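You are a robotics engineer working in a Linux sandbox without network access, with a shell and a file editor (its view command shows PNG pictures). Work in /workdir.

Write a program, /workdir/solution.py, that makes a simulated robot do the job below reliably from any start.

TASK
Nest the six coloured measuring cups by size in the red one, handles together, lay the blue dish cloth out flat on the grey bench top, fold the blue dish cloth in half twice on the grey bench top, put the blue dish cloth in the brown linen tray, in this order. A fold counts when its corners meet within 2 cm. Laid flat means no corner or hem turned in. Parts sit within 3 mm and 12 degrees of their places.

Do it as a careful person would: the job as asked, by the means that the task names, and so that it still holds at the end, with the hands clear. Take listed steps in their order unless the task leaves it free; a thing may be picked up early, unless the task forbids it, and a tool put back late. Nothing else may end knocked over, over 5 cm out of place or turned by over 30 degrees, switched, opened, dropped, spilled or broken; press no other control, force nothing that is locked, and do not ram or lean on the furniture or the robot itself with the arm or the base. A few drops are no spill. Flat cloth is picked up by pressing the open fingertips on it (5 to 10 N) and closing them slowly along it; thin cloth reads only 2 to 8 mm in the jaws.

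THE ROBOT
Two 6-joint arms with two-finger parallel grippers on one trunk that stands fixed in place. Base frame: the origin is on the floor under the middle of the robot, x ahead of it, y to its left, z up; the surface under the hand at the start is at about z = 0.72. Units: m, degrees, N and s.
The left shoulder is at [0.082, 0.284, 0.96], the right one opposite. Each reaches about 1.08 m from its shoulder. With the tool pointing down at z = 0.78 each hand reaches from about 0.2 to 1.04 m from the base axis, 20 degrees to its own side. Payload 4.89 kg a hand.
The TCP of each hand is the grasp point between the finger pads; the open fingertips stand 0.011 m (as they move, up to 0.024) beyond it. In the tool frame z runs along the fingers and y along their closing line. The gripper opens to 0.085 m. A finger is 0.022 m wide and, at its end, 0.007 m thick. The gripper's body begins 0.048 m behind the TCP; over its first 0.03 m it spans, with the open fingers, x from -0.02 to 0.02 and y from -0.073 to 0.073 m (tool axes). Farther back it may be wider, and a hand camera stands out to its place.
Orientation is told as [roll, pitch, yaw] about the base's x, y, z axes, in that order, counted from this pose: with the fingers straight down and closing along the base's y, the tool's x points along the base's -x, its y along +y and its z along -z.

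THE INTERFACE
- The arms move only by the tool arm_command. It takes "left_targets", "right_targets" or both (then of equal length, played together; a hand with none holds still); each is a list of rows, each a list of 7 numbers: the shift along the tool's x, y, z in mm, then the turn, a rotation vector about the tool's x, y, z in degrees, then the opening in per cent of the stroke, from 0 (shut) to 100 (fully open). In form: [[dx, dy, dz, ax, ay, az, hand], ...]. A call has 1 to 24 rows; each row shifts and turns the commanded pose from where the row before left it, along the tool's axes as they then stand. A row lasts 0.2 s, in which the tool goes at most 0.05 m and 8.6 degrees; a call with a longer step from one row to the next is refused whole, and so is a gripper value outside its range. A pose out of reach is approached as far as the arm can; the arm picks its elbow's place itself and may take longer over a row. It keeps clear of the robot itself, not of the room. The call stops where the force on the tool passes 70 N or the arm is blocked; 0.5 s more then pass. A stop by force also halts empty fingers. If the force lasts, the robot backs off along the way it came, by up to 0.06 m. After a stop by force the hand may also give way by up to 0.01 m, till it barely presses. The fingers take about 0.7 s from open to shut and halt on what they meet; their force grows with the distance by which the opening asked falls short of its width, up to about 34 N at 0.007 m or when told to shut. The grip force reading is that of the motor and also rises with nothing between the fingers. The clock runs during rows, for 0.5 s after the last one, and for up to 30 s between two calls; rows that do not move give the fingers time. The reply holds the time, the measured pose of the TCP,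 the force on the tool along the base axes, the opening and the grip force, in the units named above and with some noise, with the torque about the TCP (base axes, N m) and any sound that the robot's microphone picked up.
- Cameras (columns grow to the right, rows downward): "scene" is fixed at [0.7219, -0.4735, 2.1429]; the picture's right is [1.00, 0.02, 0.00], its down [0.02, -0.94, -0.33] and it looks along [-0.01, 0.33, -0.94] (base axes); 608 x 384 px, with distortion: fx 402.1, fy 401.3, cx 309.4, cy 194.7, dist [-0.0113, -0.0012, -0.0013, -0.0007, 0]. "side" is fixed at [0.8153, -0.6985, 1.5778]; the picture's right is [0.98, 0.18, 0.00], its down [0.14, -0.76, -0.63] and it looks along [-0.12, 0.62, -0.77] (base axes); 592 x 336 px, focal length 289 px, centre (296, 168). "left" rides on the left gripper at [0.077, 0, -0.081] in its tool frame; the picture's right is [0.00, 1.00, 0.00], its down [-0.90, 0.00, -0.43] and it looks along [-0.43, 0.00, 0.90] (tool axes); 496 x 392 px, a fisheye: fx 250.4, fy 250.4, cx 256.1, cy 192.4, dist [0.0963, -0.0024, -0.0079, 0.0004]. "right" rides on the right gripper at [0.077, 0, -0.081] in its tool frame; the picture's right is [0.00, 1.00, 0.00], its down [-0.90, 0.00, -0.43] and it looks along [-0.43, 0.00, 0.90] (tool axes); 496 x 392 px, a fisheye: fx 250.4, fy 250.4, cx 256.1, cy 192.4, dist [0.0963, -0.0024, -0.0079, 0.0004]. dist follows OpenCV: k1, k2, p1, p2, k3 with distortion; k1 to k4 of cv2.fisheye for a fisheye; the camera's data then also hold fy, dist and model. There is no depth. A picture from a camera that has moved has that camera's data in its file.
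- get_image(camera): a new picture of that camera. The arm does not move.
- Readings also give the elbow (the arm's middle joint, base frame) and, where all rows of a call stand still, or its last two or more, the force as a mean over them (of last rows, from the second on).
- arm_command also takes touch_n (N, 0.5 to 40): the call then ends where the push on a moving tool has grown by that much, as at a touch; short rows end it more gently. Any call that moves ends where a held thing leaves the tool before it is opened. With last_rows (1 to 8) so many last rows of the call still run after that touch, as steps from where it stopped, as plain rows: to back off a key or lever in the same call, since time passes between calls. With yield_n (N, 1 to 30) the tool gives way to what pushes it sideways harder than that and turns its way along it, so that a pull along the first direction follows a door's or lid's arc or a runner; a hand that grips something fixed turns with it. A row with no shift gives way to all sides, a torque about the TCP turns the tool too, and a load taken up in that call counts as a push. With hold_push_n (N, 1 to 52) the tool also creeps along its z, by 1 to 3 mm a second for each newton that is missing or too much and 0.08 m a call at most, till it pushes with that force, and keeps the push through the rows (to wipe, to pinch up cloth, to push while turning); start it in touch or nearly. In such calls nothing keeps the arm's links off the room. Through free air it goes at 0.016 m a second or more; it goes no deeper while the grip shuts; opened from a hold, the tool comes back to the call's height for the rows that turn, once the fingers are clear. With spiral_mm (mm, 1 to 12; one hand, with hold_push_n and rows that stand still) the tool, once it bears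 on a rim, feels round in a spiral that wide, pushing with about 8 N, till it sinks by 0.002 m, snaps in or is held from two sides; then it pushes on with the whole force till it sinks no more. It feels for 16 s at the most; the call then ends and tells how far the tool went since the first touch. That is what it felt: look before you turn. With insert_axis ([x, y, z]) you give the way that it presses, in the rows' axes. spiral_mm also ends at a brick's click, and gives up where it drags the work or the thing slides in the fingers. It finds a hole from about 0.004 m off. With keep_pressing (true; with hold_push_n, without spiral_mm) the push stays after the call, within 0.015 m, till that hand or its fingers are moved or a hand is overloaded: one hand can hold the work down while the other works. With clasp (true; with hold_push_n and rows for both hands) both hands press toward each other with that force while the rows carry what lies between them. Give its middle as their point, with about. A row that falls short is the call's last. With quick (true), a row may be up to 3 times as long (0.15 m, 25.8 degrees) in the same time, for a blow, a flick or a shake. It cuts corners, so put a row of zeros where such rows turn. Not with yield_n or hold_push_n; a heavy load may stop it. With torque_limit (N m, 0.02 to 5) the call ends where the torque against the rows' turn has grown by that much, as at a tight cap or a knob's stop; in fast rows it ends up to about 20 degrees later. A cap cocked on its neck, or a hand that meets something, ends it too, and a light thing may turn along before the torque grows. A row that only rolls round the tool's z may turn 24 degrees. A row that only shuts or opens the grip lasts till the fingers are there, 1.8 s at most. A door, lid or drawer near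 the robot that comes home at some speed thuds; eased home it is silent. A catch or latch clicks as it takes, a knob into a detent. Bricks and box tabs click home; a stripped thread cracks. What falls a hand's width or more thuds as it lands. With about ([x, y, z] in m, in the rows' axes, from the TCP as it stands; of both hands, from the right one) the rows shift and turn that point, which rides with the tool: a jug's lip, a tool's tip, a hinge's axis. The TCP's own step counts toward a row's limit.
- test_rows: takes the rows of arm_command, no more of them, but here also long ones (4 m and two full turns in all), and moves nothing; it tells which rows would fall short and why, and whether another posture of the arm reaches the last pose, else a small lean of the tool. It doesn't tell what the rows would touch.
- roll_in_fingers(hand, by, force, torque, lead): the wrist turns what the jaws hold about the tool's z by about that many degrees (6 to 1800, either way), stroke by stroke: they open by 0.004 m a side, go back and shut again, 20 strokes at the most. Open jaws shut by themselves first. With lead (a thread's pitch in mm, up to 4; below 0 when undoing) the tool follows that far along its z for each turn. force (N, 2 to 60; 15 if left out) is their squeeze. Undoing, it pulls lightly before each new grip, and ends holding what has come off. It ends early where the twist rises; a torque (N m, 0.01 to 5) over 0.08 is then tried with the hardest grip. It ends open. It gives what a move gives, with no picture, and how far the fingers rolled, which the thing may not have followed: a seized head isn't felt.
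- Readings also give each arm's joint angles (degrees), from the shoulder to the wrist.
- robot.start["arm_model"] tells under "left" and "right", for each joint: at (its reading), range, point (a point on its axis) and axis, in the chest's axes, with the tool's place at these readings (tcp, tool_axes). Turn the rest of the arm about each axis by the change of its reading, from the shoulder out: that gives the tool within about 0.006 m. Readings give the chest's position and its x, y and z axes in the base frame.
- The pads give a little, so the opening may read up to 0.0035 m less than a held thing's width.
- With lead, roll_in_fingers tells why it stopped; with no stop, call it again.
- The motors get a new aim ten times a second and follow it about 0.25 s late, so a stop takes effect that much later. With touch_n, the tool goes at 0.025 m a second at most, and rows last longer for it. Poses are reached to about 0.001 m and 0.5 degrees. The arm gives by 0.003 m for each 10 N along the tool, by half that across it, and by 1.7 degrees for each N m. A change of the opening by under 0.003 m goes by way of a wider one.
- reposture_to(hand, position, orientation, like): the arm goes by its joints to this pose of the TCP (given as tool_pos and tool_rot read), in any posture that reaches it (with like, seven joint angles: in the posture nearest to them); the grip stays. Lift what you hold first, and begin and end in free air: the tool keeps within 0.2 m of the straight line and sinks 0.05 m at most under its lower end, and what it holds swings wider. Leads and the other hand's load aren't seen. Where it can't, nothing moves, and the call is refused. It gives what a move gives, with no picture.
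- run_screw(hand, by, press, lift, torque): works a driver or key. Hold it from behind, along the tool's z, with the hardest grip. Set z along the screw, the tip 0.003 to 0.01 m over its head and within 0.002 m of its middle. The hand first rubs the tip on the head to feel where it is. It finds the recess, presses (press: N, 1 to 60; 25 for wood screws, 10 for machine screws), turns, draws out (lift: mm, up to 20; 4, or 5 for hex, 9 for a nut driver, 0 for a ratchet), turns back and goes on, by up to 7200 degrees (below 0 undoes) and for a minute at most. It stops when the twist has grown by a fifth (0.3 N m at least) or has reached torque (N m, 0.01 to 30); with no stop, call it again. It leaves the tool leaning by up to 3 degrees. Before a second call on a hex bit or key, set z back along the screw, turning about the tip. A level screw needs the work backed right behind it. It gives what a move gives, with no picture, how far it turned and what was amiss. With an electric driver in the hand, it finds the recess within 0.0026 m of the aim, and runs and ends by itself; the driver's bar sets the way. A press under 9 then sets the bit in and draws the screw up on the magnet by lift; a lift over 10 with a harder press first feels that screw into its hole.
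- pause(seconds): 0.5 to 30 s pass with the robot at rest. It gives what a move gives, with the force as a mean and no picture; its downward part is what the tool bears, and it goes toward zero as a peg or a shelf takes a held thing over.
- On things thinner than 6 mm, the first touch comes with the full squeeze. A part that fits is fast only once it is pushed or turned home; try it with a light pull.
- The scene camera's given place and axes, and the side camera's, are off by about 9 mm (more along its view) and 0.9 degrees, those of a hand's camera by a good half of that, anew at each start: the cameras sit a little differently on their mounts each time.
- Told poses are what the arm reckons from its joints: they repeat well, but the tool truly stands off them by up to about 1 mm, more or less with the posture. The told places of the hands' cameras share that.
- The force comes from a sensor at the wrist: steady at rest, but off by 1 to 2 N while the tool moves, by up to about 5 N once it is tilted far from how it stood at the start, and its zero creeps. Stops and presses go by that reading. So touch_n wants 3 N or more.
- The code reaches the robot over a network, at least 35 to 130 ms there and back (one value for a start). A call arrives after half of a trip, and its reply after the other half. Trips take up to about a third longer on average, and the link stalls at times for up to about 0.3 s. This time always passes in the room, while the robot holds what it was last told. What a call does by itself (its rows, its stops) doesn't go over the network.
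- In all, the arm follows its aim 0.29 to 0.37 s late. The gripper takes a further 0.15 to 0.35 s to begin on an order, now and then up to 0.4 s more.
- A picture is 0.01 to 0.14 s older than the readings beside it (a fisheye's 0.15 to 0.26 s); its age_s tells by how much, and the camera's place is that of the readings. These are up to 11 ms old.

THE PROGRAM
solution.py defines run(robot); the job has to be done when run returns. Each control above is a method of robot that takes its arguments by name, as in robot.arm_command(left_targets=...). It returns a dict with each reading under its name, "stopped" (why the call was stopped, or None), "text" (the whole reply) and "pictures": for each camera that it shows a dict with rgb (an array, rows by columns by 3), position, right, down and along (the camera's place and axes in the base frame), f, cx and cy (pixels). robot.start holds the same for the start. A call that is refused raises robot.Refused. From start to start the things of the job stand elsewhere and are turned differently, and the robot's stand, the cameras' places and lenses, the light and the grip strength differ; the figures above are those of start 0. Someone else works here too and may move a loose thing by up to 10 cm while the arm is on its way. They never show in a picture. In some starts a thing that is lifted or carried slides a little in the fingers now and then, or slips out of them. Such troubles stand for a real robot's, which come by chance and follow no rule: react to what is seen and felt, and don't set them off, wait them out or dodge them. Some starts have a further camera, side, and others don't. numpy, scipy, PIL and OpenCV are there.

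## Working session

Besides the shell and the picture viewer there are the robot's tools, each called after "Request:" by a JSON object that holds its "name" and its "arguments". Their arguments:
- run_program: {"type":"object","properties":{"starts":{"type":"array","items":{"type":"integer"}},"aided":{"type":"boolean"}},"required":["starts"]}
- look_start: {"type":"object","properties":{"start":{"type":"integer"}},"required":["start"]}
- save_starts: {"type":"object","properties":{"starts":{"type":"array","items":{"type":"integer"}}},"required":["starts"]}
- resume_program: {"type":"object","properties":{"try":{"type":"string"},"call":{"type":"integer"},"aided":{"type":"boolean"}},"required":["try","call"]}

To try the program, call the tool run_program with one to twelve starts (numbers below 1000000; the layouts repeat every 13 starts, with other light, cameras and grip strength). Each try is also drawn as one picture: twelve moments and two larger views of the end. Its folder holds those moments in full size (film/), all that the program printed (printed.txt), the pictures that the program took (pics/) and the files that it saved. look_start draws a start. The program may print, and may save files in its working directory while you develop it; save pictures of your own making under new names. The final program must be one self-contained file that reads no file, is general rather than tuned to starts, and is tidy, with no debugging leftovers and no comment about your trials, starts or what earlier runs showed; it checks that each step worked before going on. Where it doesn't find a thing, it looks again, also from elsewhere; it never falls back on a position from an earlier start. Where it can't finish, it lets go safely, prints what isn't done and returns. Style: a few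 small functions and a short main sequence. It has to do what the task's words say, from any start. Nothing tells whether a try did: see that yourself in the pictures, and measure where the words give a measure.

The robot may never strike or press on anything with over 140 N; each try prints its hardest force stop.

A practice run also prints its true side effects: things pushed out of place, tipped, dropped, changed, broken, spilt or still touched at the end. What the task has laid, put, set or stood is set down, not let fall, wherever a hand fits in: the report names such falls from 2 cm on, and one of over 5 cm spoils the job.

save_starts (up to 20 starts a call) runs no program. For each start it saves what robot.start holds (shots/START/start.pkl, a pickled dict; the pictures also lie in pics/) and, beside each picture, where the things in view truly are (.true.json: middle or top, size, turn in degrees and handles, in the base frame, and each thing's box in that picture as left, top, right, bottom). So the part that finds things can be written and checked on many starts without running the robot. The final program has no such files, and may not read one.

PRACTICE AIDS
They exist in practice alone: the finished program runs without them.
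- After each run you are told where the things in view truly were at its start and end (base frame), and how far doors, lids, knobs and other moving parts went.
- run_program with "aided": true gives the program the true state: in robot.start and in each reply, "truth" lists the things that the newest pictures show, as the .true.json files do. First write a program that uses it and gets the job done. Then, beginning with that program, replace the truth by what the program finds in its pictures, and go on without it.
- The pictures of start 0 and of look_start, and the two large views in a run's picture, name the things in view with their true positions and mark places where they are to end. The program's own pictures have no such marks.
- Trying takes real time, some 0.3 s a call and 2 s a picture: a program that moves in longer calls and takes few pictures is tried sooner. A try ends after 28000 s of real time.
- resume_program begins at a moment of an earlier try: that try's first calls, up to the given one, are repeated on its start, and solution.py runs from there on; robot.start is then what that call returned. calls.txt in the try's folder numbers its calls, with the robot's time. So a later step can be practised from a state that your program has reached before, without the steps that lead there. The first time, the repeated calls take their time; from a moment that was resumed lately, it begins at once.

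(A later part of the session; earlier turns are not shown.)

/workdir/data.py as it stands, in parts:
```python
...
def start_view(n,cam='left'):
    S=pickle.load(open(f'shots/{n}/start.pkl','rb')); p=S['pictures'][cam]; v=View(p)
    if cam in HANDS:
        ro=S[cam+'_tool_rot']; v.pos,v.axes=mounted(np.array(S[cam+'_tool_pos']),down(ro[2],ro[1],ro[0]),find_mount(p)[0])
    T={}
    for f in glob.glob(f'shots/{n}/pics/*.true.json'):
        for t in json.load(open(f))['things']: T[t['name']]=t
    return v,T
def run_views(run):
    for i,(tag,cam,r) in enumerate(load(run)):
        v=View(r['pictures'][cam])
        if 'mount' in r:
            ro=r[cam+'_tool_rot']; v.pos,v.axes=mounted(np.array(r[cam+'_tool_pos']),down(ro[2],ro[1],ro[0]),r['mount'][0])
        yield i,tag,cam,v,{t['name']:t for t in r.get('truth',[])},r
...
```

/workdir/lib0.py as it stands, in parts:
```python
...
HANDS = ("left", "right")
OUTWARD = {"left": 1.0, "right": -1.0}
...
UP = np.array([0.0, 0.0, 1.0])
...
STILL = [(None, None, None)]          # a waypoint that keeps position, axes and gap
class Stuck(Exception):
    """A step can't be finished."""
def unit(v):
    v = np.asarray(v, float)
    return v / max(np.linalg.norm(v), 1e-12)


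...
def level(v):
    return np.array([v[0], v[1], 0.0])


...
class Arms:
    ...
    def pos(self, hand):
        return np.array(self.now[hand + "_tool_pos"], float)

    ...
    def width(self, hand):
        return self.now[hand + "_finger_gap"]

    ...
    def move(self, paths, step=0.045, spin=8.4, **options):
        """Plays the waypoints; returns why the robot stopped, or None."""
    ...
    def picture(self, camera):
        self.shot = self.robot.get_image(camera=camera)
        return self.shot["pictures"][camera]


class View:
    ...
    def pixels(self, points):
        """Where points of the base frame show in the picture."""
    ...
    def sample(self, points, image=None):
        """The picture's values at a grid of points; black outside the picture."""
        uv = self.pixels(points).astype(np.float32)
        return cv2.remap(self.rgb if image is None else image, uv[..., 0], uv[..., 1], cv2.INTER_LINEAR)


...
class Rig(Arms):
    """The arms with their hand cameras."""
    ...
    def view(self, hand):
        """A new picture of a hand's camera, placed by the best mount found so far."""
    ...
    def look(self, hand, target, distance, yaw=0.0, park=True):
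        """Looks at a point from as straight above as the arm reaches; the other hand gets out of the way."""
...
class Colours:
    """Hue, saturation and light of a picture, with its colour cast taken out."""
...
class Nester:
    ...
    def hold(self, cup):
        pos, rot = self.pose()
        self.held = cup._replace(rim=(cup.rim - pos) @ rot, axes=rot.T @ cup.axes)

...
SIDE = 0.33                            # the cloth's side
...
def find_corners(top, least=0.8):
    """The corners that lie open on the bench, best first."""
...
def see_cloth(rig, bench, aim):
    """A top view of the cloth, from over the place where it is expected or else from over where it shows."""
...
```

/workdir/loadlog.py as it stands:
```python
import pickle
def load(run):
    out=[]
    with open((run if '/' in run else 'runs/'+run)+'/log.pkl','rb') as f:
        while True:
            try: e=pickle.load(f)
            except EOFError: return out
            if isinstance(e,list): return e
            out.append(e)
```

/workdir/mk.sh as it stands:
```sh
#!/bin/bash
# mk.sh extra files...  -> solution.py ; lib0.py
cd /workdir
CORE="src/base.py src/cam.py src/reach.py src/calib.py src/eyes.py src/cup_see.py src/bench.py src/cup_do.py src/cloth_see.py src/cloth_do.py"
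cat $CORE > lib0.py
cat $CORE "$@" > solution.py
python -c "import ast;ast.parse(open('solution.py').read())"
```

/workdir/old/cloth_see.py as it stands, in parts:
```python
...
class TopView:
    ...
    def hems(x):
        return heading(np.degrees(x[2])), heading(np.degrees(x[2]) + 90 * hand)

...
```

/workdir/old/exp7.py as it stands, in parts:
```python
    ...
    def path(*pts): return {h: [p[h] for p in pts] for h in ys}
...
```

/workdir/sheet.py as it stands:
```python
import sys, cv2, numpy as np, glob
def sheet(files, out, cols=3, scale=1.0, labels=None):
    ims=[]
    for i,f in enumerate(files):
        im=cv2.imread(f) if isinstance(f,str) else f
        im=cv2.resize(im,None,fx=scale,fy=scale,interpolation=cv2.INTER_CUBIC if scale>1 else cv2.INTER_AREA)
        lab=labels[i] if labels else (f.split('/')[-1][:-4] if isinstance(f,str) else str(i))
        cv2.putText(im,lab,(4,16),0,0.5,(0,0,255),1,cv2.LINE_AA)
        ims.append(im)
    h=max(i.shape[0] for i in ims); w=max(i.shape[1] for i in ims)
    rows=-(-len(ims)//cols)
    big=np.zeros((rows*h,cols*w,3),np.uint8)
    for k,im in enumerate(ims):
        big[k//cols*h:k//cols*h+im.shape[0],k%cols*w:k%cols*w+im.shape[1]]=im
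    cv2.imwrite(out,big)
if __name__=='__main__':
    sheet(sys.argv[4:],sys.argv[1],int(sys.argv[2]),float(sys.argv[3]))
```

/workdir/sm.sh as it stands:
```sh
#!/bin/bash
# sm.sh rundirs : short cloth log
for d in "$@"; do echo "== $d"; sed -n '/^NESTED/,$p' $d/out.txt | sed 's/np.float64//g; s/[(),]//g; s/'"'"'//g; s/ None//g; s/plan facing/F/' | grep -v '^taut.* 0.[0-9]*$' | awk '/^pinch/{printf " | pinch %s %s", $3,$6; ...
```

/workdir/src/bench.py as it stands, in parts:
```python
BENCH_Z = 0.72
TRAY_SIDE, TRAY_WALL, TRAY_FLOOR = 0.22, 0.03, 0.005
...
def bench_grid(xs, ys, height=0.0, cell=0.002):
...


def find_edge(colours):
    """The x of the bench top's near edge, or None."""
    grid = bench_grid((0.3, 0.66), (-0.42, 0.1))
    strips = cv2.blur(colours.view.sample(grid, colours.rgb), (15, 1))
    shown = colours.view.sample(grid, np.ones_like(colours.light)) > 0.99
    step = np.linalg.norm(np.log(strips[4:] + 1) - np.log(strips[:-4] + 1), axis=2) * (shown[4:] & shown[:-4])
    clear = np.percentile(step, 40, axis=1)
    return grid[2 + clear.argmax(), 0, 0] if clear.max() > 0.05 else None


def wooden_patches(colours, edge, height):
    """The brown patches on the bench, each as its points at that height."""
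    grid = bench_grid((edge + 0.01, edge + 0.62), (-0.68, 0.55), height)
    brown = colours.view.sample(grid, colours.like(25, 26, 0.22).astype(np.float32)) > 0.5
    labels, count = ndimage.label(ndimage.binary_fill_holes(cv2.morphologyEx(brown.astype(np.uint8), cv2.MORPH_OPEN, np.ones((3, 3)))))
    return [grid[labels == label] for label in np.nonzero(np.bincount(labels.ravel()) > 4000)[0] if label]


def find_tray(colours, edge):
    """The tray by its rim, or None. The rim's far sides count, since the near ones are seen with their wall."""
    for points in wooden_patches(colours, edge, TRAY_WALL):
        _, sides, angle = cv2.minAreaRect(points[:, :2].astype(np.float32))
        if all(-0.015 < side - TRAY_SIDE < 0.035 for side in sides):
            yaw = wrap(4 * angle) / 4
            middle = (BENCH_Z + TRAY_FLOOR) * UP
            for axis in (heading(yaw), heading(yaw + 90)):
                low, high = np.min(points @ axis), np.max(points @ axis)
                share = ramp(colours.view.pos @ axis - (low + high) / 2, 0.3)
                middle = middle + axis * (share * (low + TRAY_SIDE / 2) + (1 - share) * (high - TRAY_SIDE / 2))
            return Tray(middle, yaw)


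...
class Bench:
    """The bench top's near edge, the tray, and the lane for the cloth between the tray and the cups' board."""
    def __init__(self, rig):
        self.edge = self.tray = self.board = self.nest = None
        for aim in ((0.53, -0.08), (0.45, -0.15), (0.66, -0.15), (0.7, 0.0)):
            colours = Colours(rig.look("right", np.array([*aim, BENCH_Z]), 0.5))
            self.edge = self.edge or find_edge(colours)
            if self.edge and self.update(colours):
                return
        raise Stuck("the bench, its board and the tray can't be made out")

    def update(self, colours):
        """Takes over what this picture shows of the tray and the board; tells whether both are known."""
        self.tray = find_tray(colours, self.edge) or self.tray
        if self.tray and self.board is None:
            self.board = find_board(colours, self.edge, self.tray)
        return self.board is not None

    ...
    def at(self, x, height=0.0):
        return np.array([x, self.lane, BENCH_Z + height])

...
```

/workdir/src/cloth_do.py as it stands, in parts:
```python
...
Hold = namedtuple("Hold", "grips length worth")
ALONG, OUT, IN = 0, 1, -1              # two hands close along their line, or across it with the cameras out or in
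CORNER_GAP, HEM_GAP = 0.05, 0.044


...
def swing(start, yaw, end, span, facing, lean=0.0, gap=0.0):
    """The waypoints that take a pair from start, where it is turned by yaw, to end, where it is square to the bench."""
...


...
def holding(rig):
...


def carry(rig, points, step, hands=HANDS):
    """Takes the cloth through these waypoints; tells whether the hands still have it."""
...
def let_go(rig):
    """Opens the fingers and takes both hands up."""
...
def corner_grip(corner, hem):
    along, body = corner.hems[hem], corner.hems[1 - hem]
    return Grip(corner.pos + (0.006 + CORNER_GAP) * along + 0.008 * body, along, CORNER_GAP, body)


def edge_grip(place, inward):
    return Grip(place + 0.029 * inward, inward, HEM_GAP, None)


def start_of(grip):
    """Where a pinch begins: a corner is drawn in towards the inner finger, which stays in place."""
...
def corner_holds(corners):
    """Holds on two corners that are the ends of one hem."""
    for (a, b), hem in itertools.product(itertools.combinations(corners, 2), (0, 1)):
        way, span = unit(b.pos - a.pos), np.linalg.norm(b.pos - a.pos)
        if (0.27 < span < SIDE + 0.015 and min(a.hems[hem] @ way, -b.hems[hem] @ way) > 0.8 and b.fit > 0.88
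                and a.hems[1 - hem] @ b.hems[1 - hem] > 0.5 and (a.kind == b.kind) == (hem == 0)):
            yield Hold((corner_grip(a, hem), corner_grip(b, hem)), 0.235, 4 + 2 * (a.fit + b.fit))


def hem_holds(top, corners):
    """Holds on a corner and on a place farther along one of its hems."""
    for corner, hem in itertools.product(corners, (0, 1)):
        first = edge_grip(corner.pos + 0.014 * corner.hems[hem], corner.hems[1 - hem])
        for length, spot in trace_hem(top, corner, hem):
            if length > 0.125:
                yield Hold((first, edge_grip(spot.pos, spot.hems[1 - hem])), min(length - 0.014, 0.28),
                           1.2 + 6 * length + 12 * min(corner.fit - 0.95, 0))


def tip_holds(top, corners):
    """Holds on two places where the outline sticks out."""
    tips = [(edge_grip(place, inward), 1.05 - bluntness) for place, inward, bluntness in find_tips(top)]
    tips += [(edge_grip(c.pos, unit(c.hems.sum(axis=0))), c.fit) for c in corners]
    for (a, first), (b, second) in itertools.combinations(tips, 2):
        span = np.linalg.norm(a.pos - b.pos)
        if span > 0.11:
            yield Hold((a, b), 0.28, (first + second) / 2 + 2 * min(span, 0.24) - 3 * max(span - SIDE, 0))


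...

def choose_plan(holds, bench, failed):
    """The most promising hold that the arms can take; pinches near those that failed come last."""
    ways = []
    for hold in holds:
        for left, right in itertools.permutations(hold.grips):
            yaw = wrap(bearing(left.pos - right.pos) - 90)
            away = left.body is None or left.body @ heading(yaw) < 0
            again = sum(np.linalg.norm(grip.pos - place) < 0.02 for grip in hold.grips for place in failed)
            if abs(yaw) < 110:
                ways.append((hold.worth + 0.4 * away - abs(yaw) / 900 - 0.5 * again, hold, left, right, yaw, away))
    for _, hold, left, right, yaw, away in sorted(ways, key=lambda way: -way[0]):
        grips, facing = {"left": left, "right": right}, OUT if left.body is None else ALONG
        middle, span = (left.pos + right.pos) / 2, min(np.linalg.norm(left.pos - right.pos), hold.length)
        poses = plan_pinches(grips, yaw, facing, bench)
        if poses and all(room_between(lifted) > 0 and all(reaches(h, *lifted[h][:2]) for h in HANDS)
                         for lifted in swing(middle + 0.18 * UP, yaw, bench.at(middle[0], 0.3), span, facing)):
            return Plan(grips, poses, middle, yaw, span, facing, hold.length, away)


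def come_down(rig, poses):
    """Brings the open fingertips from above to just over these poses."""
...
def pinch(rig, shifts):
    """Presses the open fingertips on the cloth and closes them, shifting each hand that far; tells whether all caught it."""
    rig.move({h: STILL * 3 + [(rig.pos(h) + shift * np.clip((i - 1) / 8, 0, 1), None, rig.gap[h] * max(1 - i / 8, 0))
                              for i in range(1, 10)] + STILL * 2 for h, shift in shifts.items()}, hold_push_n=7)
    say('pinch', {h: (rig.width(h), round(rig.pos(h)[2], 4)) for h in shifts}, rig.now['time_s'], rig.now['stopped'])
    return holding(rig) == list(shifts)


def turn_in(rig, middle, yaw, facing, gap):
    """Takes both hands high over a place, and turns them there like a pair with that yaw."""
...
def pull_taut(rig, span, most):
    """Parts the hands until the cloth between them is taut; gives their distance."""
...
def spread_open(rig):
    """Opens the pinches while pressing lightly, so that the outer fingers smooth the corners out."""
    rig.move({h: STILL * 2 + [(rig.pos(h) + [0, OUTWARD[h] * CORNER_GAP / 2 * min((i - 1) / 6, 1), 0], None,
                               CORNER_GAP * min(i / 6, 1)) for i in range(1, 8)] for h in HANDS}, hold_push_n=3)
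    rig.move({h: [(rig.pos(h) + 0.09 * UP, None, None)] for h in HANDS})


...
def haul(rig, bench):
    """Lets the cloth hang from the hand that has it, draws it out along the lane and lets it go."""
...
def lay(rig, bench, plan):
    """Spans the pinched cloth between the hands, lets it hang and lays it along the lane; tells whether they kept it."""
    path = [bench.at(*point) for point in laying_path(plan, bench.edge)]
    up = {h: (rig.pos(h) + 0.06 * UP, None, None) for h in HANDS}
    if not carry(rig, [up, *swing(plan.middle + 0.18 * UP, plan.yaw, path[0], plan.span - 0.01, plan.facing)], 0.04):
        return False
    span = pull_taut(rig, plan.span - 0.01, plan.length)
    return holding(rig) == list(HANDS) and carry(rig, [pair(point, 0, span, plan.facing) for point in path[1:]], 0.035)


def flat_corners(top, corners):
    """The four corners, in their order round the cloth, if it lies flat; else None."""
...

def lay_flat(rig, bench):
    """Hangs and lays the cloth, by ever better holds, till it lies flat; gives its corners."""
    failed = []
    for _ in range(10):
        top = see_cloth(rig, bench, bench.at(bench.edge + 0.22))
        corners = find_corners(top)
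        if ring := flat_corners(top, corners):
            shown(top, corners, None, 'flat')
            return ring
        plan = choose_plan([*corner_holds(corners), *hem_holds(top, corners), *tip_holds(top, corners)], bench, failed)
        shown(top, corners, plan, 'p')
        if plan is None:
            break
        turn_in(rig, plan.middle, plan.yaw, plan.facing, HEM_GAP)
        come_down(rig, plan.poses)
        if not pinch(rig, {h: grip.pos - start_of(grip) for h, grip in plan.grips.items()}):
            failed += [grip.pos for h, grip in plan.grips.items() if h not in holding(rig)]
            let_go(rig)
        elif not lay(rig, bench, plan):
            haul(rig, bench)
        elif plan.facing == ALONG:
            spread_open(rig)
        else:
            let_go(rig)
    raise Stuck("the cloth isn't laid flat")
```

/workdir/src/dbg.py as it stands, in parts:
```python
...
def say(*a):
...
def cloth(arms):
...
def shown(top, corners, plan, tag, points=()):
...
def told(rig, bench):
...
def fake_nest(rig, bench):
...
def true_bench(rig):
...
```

View /workdir/view/a.png

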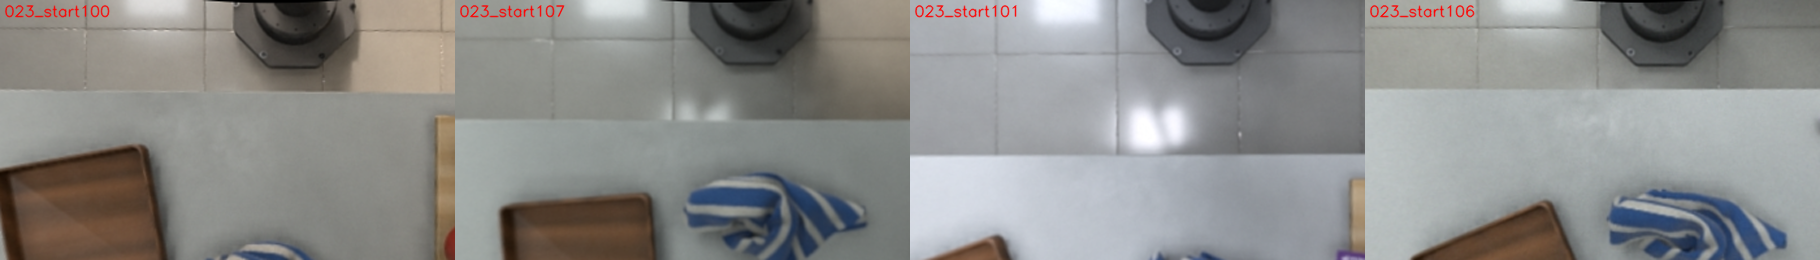

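```bash
cd /workdir; ./sm.sh runs/023_start{102,103,104,106} | cut -c1-190; python zoom.py view/a.png 5 0.9 $(for x in 101:26 103:33 105:36 105:37 105:38; do echo 023_start$x; done) $(for s in 102 103 104 106; do n=$(grep SEE runs/023_start$s/out.txt | tail -1 | awk '{print $3}' | tr -d '#'); echo 023_start$s:$n; done)  023_start104:$(grep SEE runs/023_start104/out.txt | sed -n 6p | awk '{print $3}' | tr -d '#') 2>&1 | tail -1
```

```text
== runs/023_start102

NESTED 161.2
SEE 0 #25 p t 164.6 area 0.183 [90] open 0.22 [176 94 30 194] 0.782 F 1 yaw -48 span 0.222/0.280 away 1 | pinch 0.0048 0.004
SEE 1 #26 p t 204.3 area 0.441 [99] open 0.45 [252 246 163 232] 0.758 F 1 yaw -44 span 0.157/0.196 away 1 | pinch 0.002 0.0024 | taut 0.1464
SEE 2 #27 p t 232.6 area 0.619 [98 90 89] open 0.66 [224 265 276 201] 0.752 F 0 yaw -1 span 0.170/0.235 away 0 | pinch 0.0024 0.0024 | taut 0.1954
SEE 3 #28 p t 259.1 area 0.836 [98 96 89 86] open 0.85 [333 328 249 285] 0.752 F 0 yaw -2 span 0.170/0.235 away 0 | pinch 0.0053 0.0024 | taut 0.1932
SEE 4 #29 p t 286.2 area 0.804 [97 89 84] open 0.83 [334 317 226 278] 0.755 F 0 yaw 7 span 0.215/0.235 away 1 | pinch 0.0024 0.0024
SEE 5 #30 flat t 317.7 area 0.975 [98 98 97 94] open 1.0 [334 330 331 330] 0.728
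== runs/023_start103

NESTED 209.1
SEE 0 #30 p t 212.6 area 0.199 [86 80] open 0.22 [166 92 31 193] 0.79 F 1 yaw -21 span 0.205/0.280 away 1 | pinch 0.0024 0.0032 | taut 0.2263
SEE 1 #31 p t 245.2 area 0.601 [99 86 84] open 0.6 [332 231 53 278] 0.756 F 1 yaw -41 span 0.257/0.280 away 1 | pinch 0.0024 0.0024 | taut 0.249
SEE 2 #32 p t 274.9 area 0.862 [99 99 91] open 0.87 [278 268 331 240] 0.749 F 0 yaw -1 span 0.222/0.235 away 0 | pinch 0.0 0.0024
SEE 3 #33 p t 289.7 area 0.833 [99 97 91] open 0.83 [278 268 303 239] 0.746 F 0 yaw 0 span 0.194/0.235 away 0 | pinch 0.0024 0.002
SEE 4 #34 flat t 315.7 area 0.970 [99 98 97 95] open 0.98 [334 331 317 333] 0.733
== runs/023_start104

NESTED 148.6
SEE 0 #23 p t 152.0 area 0.185 [80] open 0.22 [165 111 67 201] 0.794 F 1 yaw -35 span 0.209/0.280 away 1 | pinch 0.0064 0.004 | taut 0.2441
SEE 1 #24 p t 190.0 area 0.474 [99] open 0.47 [318 275 231 190] 0.764 F 1 yaw -47 span 0.251/0.280 away 1 | pinch 0.0044 0.0044 | taut 0.251
SEE 2 #25 p t 224.7 area 0.876 [99 99 92 90] open 0.89 [319 269 332 265] 0.739 F 0 yaw -1 span 0.221/0.235 away 1 | pinch 0.0036 0.0072
SEE 3 #26 p t 253.4 area 0.871 [99 99 93 89] open 0.9 [305 270 334 294] 0.754 F 0 yaw 0 span 0.209/0.235 away 1 | pinch 0.0128 0.0064 | taut 0.2207
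SEE 4 #27 p t 281.7 area 0.866 [99 99 94] open 0.88 [304 268 336 301] 0.752 F 0 yaw 0 span 0.224/0.235 away 0 | pinch 0.004 0.0027
SEE 5 #28 p t 307.7 area 0.956 [98 97 96 88] open 0.96 [321 331 318 327] 0.735 F 0 yaw 0 span 0.204/0.235 away 0 | pinch 0.0044 0.0036 | taut 0.209
SEE 6 #29 p t 334.1 area 0.879 [98 91 91 84] open 0.89 [327 309 296 307] 0.744 F 0 yaw 0 span 0.220/0.235 away 1 | pinch 0.0072 0.0048
SEE 7 #30 flat t 361.2 area 0.973 [99 98 96 94] open 0.97 [317 330 332 331] 0.733
== runs/023_start106

NESTED 166.3
SEE 0 #23 p t 170.0 area 0.210 [90] open 0.23 [199 90 52 221] 0.779 F 1 yaw -9 span 0.075/0.280 away 1 | pinch 0.0032 0.006 | taut 0.1071
SEE 1 #25 p t 207.9 area 0.367 [96 80] open 0.39 [181 218 112 204] 0.772 F 1 yaw 54 span 0.263/0.280 away 1 | pinch 0.0023 0.0023
SEE 2 #26 p t 243.1 area 0.399 [93 84 81] open 0.42 [278 252 254 296] 0.761 F 1 yaw -42 span 0.238/0.271 away 1 | pinch 0.008 0.0039 | taut 0.24
SEE 3 #27 p t 278.1 area 0.344 [] open 0.38 [265 222 237 283] 0.753 F 1 yaw -4 span 0.239/0.280 away 1 | pinch 0.0103 0.0044 | taut 0.235
SEE 4 #28 p t 308.3 area 0.389 [80] open 0.43 [229 292 279 255] 0.753 F 1 yaw 3 span 0.229/0.280 away 1 | pinch 0.0044 0.0023 | taut 0.2105
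SEE 5 #30 p t 344.4 area 0.434 [] open 0.46 [257 293 263 229] 0.754 F 1 yaw 9 span 0.227/0.280 away 1 | pinch 0.0037 0.0005
SEE 6 #32 p t 371.1 area 0.437 [] open 0.47 [245 297 265 217] 0.751 F 1 yaw -43 span 0.280/0.280 away 1 | pinch 0.0021 0.0048
SEE 7 #34 p t 407.5 area 0.584 [96 80] open 0.59 [252 243 97 202] 0.774 F 1 yaw -30 span 0.232/0.256 away 1 | pinch 0.0037 0.0021 | taut 0.2362
SEE 8 #35 p t 439.7 area 0.842 [98 87 86] open 0.87 [252 263 307 299] 0.752 F 1 yaw 3 span 0.280/0.280 away 1 | pinch 0.0023 0.0037
SEE 9 #36 p t 472.6 area 0.900 [97 96] open 0.9 [332 286 298 271] 0.739 F 0 yaw 4 span 0.223/0.235 away 0 | pinch 0.0023 0.0021
```

View /workdir/view/a.png

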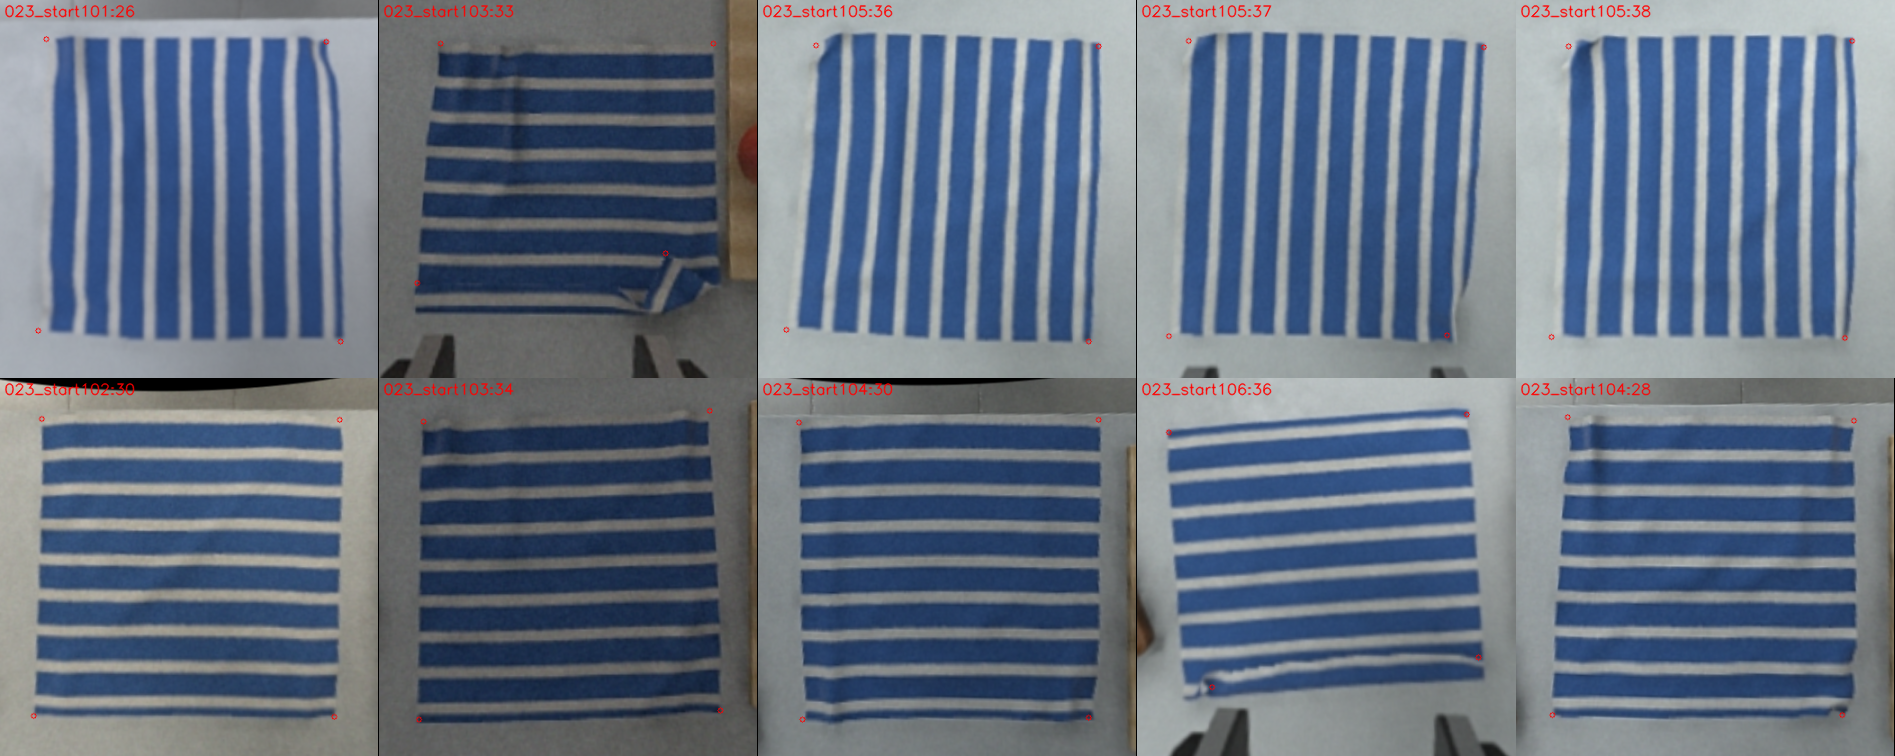

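```bash
cd /workdir; python - <<'E'
s=open('src/bench.py').read()
a=s.index("def find_edge"); b=s.index("def wooden_patches")
s=s[:a]+'''def find_edge(colours):
    """The x of the bench top's near edge, or None: a sharp step between two grey bands, all along the picture."""
    grid = bench_grid((0.28, 0.68), (-0.42, 0.1))
    strips = np.log(cv2.blur(colours.view.sample(grid, colours.rgb), (15, 1)) + 1)
    grey = ndimage.minimum_filter1d(colours.view.sample(grid, (colours.vivid < 0.25).astype(np.float32)), 21, axis=0)
    bands = ndimage.median_filter(strips, (9, 1, 1))
    sharp = np.linalg.norm(strips[9:-5] - strips[5:-9], axis=2)
    lasting = np.linalg.norm(bands[14:] - bands[:-14], axis=2)
    clear = np.percentile(np.minimum(sharp, 1.2 * lasting) * grey[7:-7], 45, axis=1)
    return grid[7 + clear.argmax(), 0, 0] + 0.004 if clear.max() > 0.04 else None


'''+s[b:]
s=s.replace('''def find_tray(colours, edge):
    """The tray by its rim, or None. The rim's far sides count, since the near ones are seen with their wall."""
    for points in wooden_patches(colours, edge, TRAY_WALL):
''','''def find_tray(colours, edge, limit):
    """The tray by its rim, right of y = limit, or None. The far sides count: the near ones show with their wall."""
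    for points in sorted(wooden_patches(colours, edge, TRAY_WALL), key=lambda patch: patch[:, 1].mean()):
''')
s=s.replace('''        if all(-0.015 < side - TRAY_SIDE < 0.035 for side in sides):''','''        if points[:, 1].mean() < limit and all(-0.015 < side - TRAY_SIDE < 0.035 for side in sides):''')
s=s.replace('''self.tray = find_tray(colours, self.edge) or self.tray''','''self.tray = find_tray(colours, self.edge, 0 if self.board is None else self.board[1] - 0.1) or self.tray''')
a=s.index("        for aim in (("); b=s.index("        raise Stuck(\"the bench")
s=s[:a]+'''        edges = []
        for aim in ((0.47, -0.15), (0.56, -0.08), (0.51, 0.0), (0.6, -0.2), (0.45, -0.3), (0.7, -0.1)):
            colours = Colours(rig.look("right", np.array([*aim, BENCH_Z]), 0.5))
            if (edge := find_edge(colours)) and not self.edge:
                self.edge = next((known for known in edges if abs(known - edge) < 0.01), None)
                edges.append(edge)
            if self.edge and self.update(colours):
                return
'''+s[b:]
open('src/bench.py','w').write(s)

s=open('src/cloth_do.py').read()
s=s.replace('''CORNER_GAP, HEM_GAP = 0.05, 0.044''','''CORNER_GAP, HEM_GAP = 0.05, 0.044
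P = dict(a=0.006, b=0.008, gap=0.05, force=7, rows=8, taut=0.017, wider=0.0, rforce=3, inset=0.029)''')
s=s.replace('''corner.pos + (0.006 + CORNER_GAP) * along + 0.008 * body, along, CORNER_GAP, body)''','''corner.pos + (P['a'] + P['gap']) * along + P['b'] * body, along, P['gap'], body)''')
s=s.replace('''place + 0.029 * inward''','''place + P['inset'] * inward''')
s=s.replace('''corner_grip(b, hem)), 0.235, 4 + 2 * (a.fit + b.fit))''','''corner_grip(b, hem)), SIDE - 2 * (P['a'] + P['gap']) + P['taut'],
                       4 + 4 * (a.fit + b.fit - 2) + 25 * min(span - 0.315, 0))''')
s=s.replace('''            if length > 0.125:
                yield Hold((first, edge_grip(spot.pos, spot.hems[1 - hem])), min(length - 0.014, 0.28),
                           1.2 + 6 * length + 12 * min(corner.fit - 0.95, 0))''','''            yield Hold((first, edge_grip(spot.pos, spot.hems[1 - hem])), min(length - 0.02, 0.28),
                       1.2 + 6 * np.linalg.norm(spot.pos - corner.pos) + 14 * min(corner.fit - 0.95, 0))''')
s=s.replace('''corner.pos + 0.014 * corner.hems[hem]''','''corner.pos + (P['inset'] - 0.015) * corner.hems[hem]''')
s=s.replace('''        if span > 0.11:
            yield Hold((a, b), 0.28, (first + second) / 2 + 2 * min(span, 0.24) - 3 * max(span - SIDE, 0))''','''        yield Hold((a, b), 0.28, (first + second) / 2 + 3 * min(span, 0.24) - 3 * max(span - SIDE, 0))''')
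s=s.replace('''def choose_plan(holds, bench, failed):
    """The most promising hold that the arms can take; pinches near those that failed come last."""''','''def choose_plan(holds, bench, spent):
    """The most promising hold that the arms can take; pinches near the spent places count less."""''')
s=s.replace('''            again = sum(np.linalg.norm(grip.pos - place) < 0.02 for grip in hold.grips for place in failed)
            if abs(yaw) < 110:
                ways.append((hold.worth + 0.4 * away - abs(yaw) / 900 - 0.5 * again, hold, left, right, yaw, away))''','''            again = sum(np.linalg.norm(grip.pos - place) < 0.06 for grip in hold.grips for place in spent)
            if abs(yaw) < 110 and np.linalg.norm(left.pos - right.pos) > 0.12:
                ways.append((hold.worth + 0.3 * away - abs(yaw) / 300 - 0.3 * again, hold, left, right, yaw, away))''')
s=s.replace('''    rig.move({h: STILL * 3 + [(rig.pos(h) + shift * np.clip((i - 1) / 8, 0, 1), None, rig.gap[h] * max(1 - i / 8, 0))
                              for i in range(1, 10)] + STILL * 2 for h, shift in shifts.items()}, hold_push_n=7)
    say('pinch', {h: (rig.width(h), round(rig.pos(h)[2], 4)) for h in shifts}, rig.now['time_s'], rig.now['stopped'])
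    return holding(rig) == list(shifts)''','''    n = P['rows']
    rig.move({h: STILL * 3 + [(rig.pos(h) + shift * np.clip((i - 1) / n, 0, 1), None, rig.gap[h] * max(1 - i / n, 0))
                              for i in range(1, n + 2)] + STILL * 2 for h, shift in shifts.items()}, hold_push_n=P['force'])
    say('pinch', {h: (rig.width(h), round(rig.pos(h)[2], 4)) for h in shifts}, rig.now['time_s'], rig.now['stopped'])
    REC['w'] = [rig.width(h) for h in HANDS]
    if holding(rig) == list(shifts):
        pressed = {h: [(rig.pos(h) + 0.004 * UP, None, None)] for h in shifts}
        rig.move({h: [(rig.pos(h) + 0.05 * UP, None, None)] + STILL for h in shifts}, step=0.02)
        REC['w2'] = [rig.width(h) for h in HANDS]
        if holding(rig) == list(shifts):
            return True
        rig.move(pressed)
    return False''')
s=s.replace('''    rig.move({h: STILL * 2 + [(rig.pos(h) + [0, OUTWARD[h] * CORNER_GAP / 2 * min((i - 1) / 6, 1), 0], None,
                               CORNER_GAP * min(i / 6, 1)) for i in range(1, 8)] for h in HANDS}, hold_push_n=3)''','''    gap, side = P['gap'] + P['wider'], unit(level(rig.pos("left") - rig.pos("right")))
    rig.move({h: STILL * 2 + [(rig.pos(h) + side * OUTWARD[h] * gap / 2 * min((i - 1) / 6, 1), None, gap * min(i / 6, 1))
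                              for i in range(1, 8)] for h in HANDS}, hold_push_n=P['rforce'])''')
s=s.replace('''    up = {h: (rig.pos(h) + 0.06 * UP, None, None) for h in HANDS}
    if not carry(rig, [up, *swing(plan.middle + 0.18 * UP, plan.yaw, path[0], plan.span - 0.01, plan.facing)], 0.04):
        return False
    span = pull_taut(rig, plan.span - 0.01, plan.length)''','''    if not carry(rig, swing(plan.middle + 0.18 * UP, plan.yaw, path[0], plan.span - 0.005, plan.facing), 0.04):
        return False
    span = pull_taut(rig, plan.span - 0.005, plan.length)''')
a=s.index("def lay_flat")
s=s[:a]+'''def open_further(rig, bench, plan):
    """Carries out a plan; gives the places where the fingers left the cloth, or missed it."""
    turn_in(rig, plan.middle, plan.yaw, plan.facing, HEM_GAP)
    come_down(rig, plan.poses)
    if pinch(rig, {h: grip.pos - start_of(grip) for h, grip in plan.grips.items()}) and not lay(rig, bench, plan):
        haul(rig, bench)
        return []
    spent = [level(rig.pos(h)) + BENCH_Z * UP for h in HANDS if len(holding(rig)) == 2 or h not in holding(rig)]
    REC['done'] = len(holding(rig)) == 2
    spread_open(rig) if plan.facing == ALONG else let_go(rig)
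    return spent


def lay_flat(rig, bench):
    """Hangs and lays the cloth, by ever better holds, till it lies flat; gives its corners."""
    spent = []
    for _ in range(10):
        top = see_cloth(rig, bench, bench.at(bench.edge + 0.22))
        corners = find_corners(top)
        if ring := flat_corners(top, corners):
            shown(top, corners, None, 'flat')
            return ring
        plan = choose_plan([*corner_holds(corners), *hem_holds(top, corners), *tip_holds(top, corners)], bench, spent)
        shown(top, corners, plan, 'p')
        if plan is None:
            break
        spent = open_further(rig, bench, plan)
    raise Stuck("the cloth isn't laid flat")
'''
open('src/cloth_do.py','w').write(s)
E
cat >> src/dbg.py <<'E'
REC = {}
E
cat > src/expB.py <<'E'
import json, random
def run(robot):
    rig = Rig(robot); bench = true_bench(rig) if robot.start.get('mock') else Bench(rig); told(rig, bench); fake_nest(rig, bench)
    say('NESTED', rig.now['time_s'])
    spent = []; rnd = random.Random(int(robot.start['left_tool_pos'][0] * 1e4) + int(robot.start['pictures']['left']['rgb'].sum()))
    recs = []
    for n in range(13):
        top = see_cloth(rig, bench, bench.at(bench.edge + 0.22)); corners = find_corners(top); c = cloth(rig)
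        state = dict(own=c['own_corners'], open=c['lies_open'], topz=c['top_z'], area=top.area / SIDE ** 2, fits=[(k.pos[:2].tolist(), k.fit) for k in corners], flat=bool(flat_corners(top, corners)))
        if recs: recs[-1]['after'] = state
        json.dump(recs, open('recs.json', 'w'), default=float)
        P.update(a=rnd.choice([0.003, 0.006, 0.011]), b=rnd.choice([0.005, 0.009, 0.015]), gap=rnd.choice([0.042, 0.05, 0.058, 0.066]), force=rnd.choice([5, 7, 10]),
                 rows=rnd.choice([8, 16]), taut=rnd.choice([0.004, 0.017]), wider=rnd.choice([0, 0.012]), rforce=rnd.choice([3, 6]), inset=rnd.choice([0.029, 0.04]))
        plan = choose_plan([*corner_holds(corners), *hem_holds(top, corners), *tip_holds(top, corners)], bench, spent)
        shown(top, corners, plan, 'p')
        if plan is None or n == 12: break
        REC.clear()
        spent = open_further(rig, bench, plan)
        recs.append(dict(P=dict(P), before=state, facing=plan.facing, away=bool(plan.away), yaw=plan.yaw, span=plan.span, length=plan.length, grips={h: [g.pos.tolist(), g.inward.tolist()] for h, g in plan.grips.items()}, **REC))
E
./mk.sh src/dbg.py src/expB.py; python mock.py 1 flat; python mock.py 3
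cat > t11.py <<'E'
from data import *
import sys,os
for run in sorted(glob.glob('runs/008_*')+glob.glob('runs/023_*')):
    k=int(run.split('start')[1]); _,T0=start_view(k%13); e0=T0['grey bench top']['top'][0]-0.345
    out=[]
    for i,tag,cam,v,T,r in run_views(os.path.basename(run)):
        if cam=='right' and v.pixels(np.array([e0-0.03,v.pos[1],0.72]))[1]>2:
            e=find_edge(Colours(v)); out.append(e and round((e-e0)*1000))
    print(k,out)
E
python t11.py
```

```text
calls 114 time 313
calls 109 time 344
1 []
10 []
11 []
12 []
5 []
6 []
7 []
8 []
100 [-2, -4, -4, -4, -4, -2, -2, -2, -4, -2, -4, -4]
101 [-2, 0, 0, 0]
102 [-2, -6, -2]
103 [-2, 0]
104 [-2, 0, 0, 0, 0, 0, 0, 0, None]
105 [-4, -2]
106 [-4]
107 [-6, -6]
```

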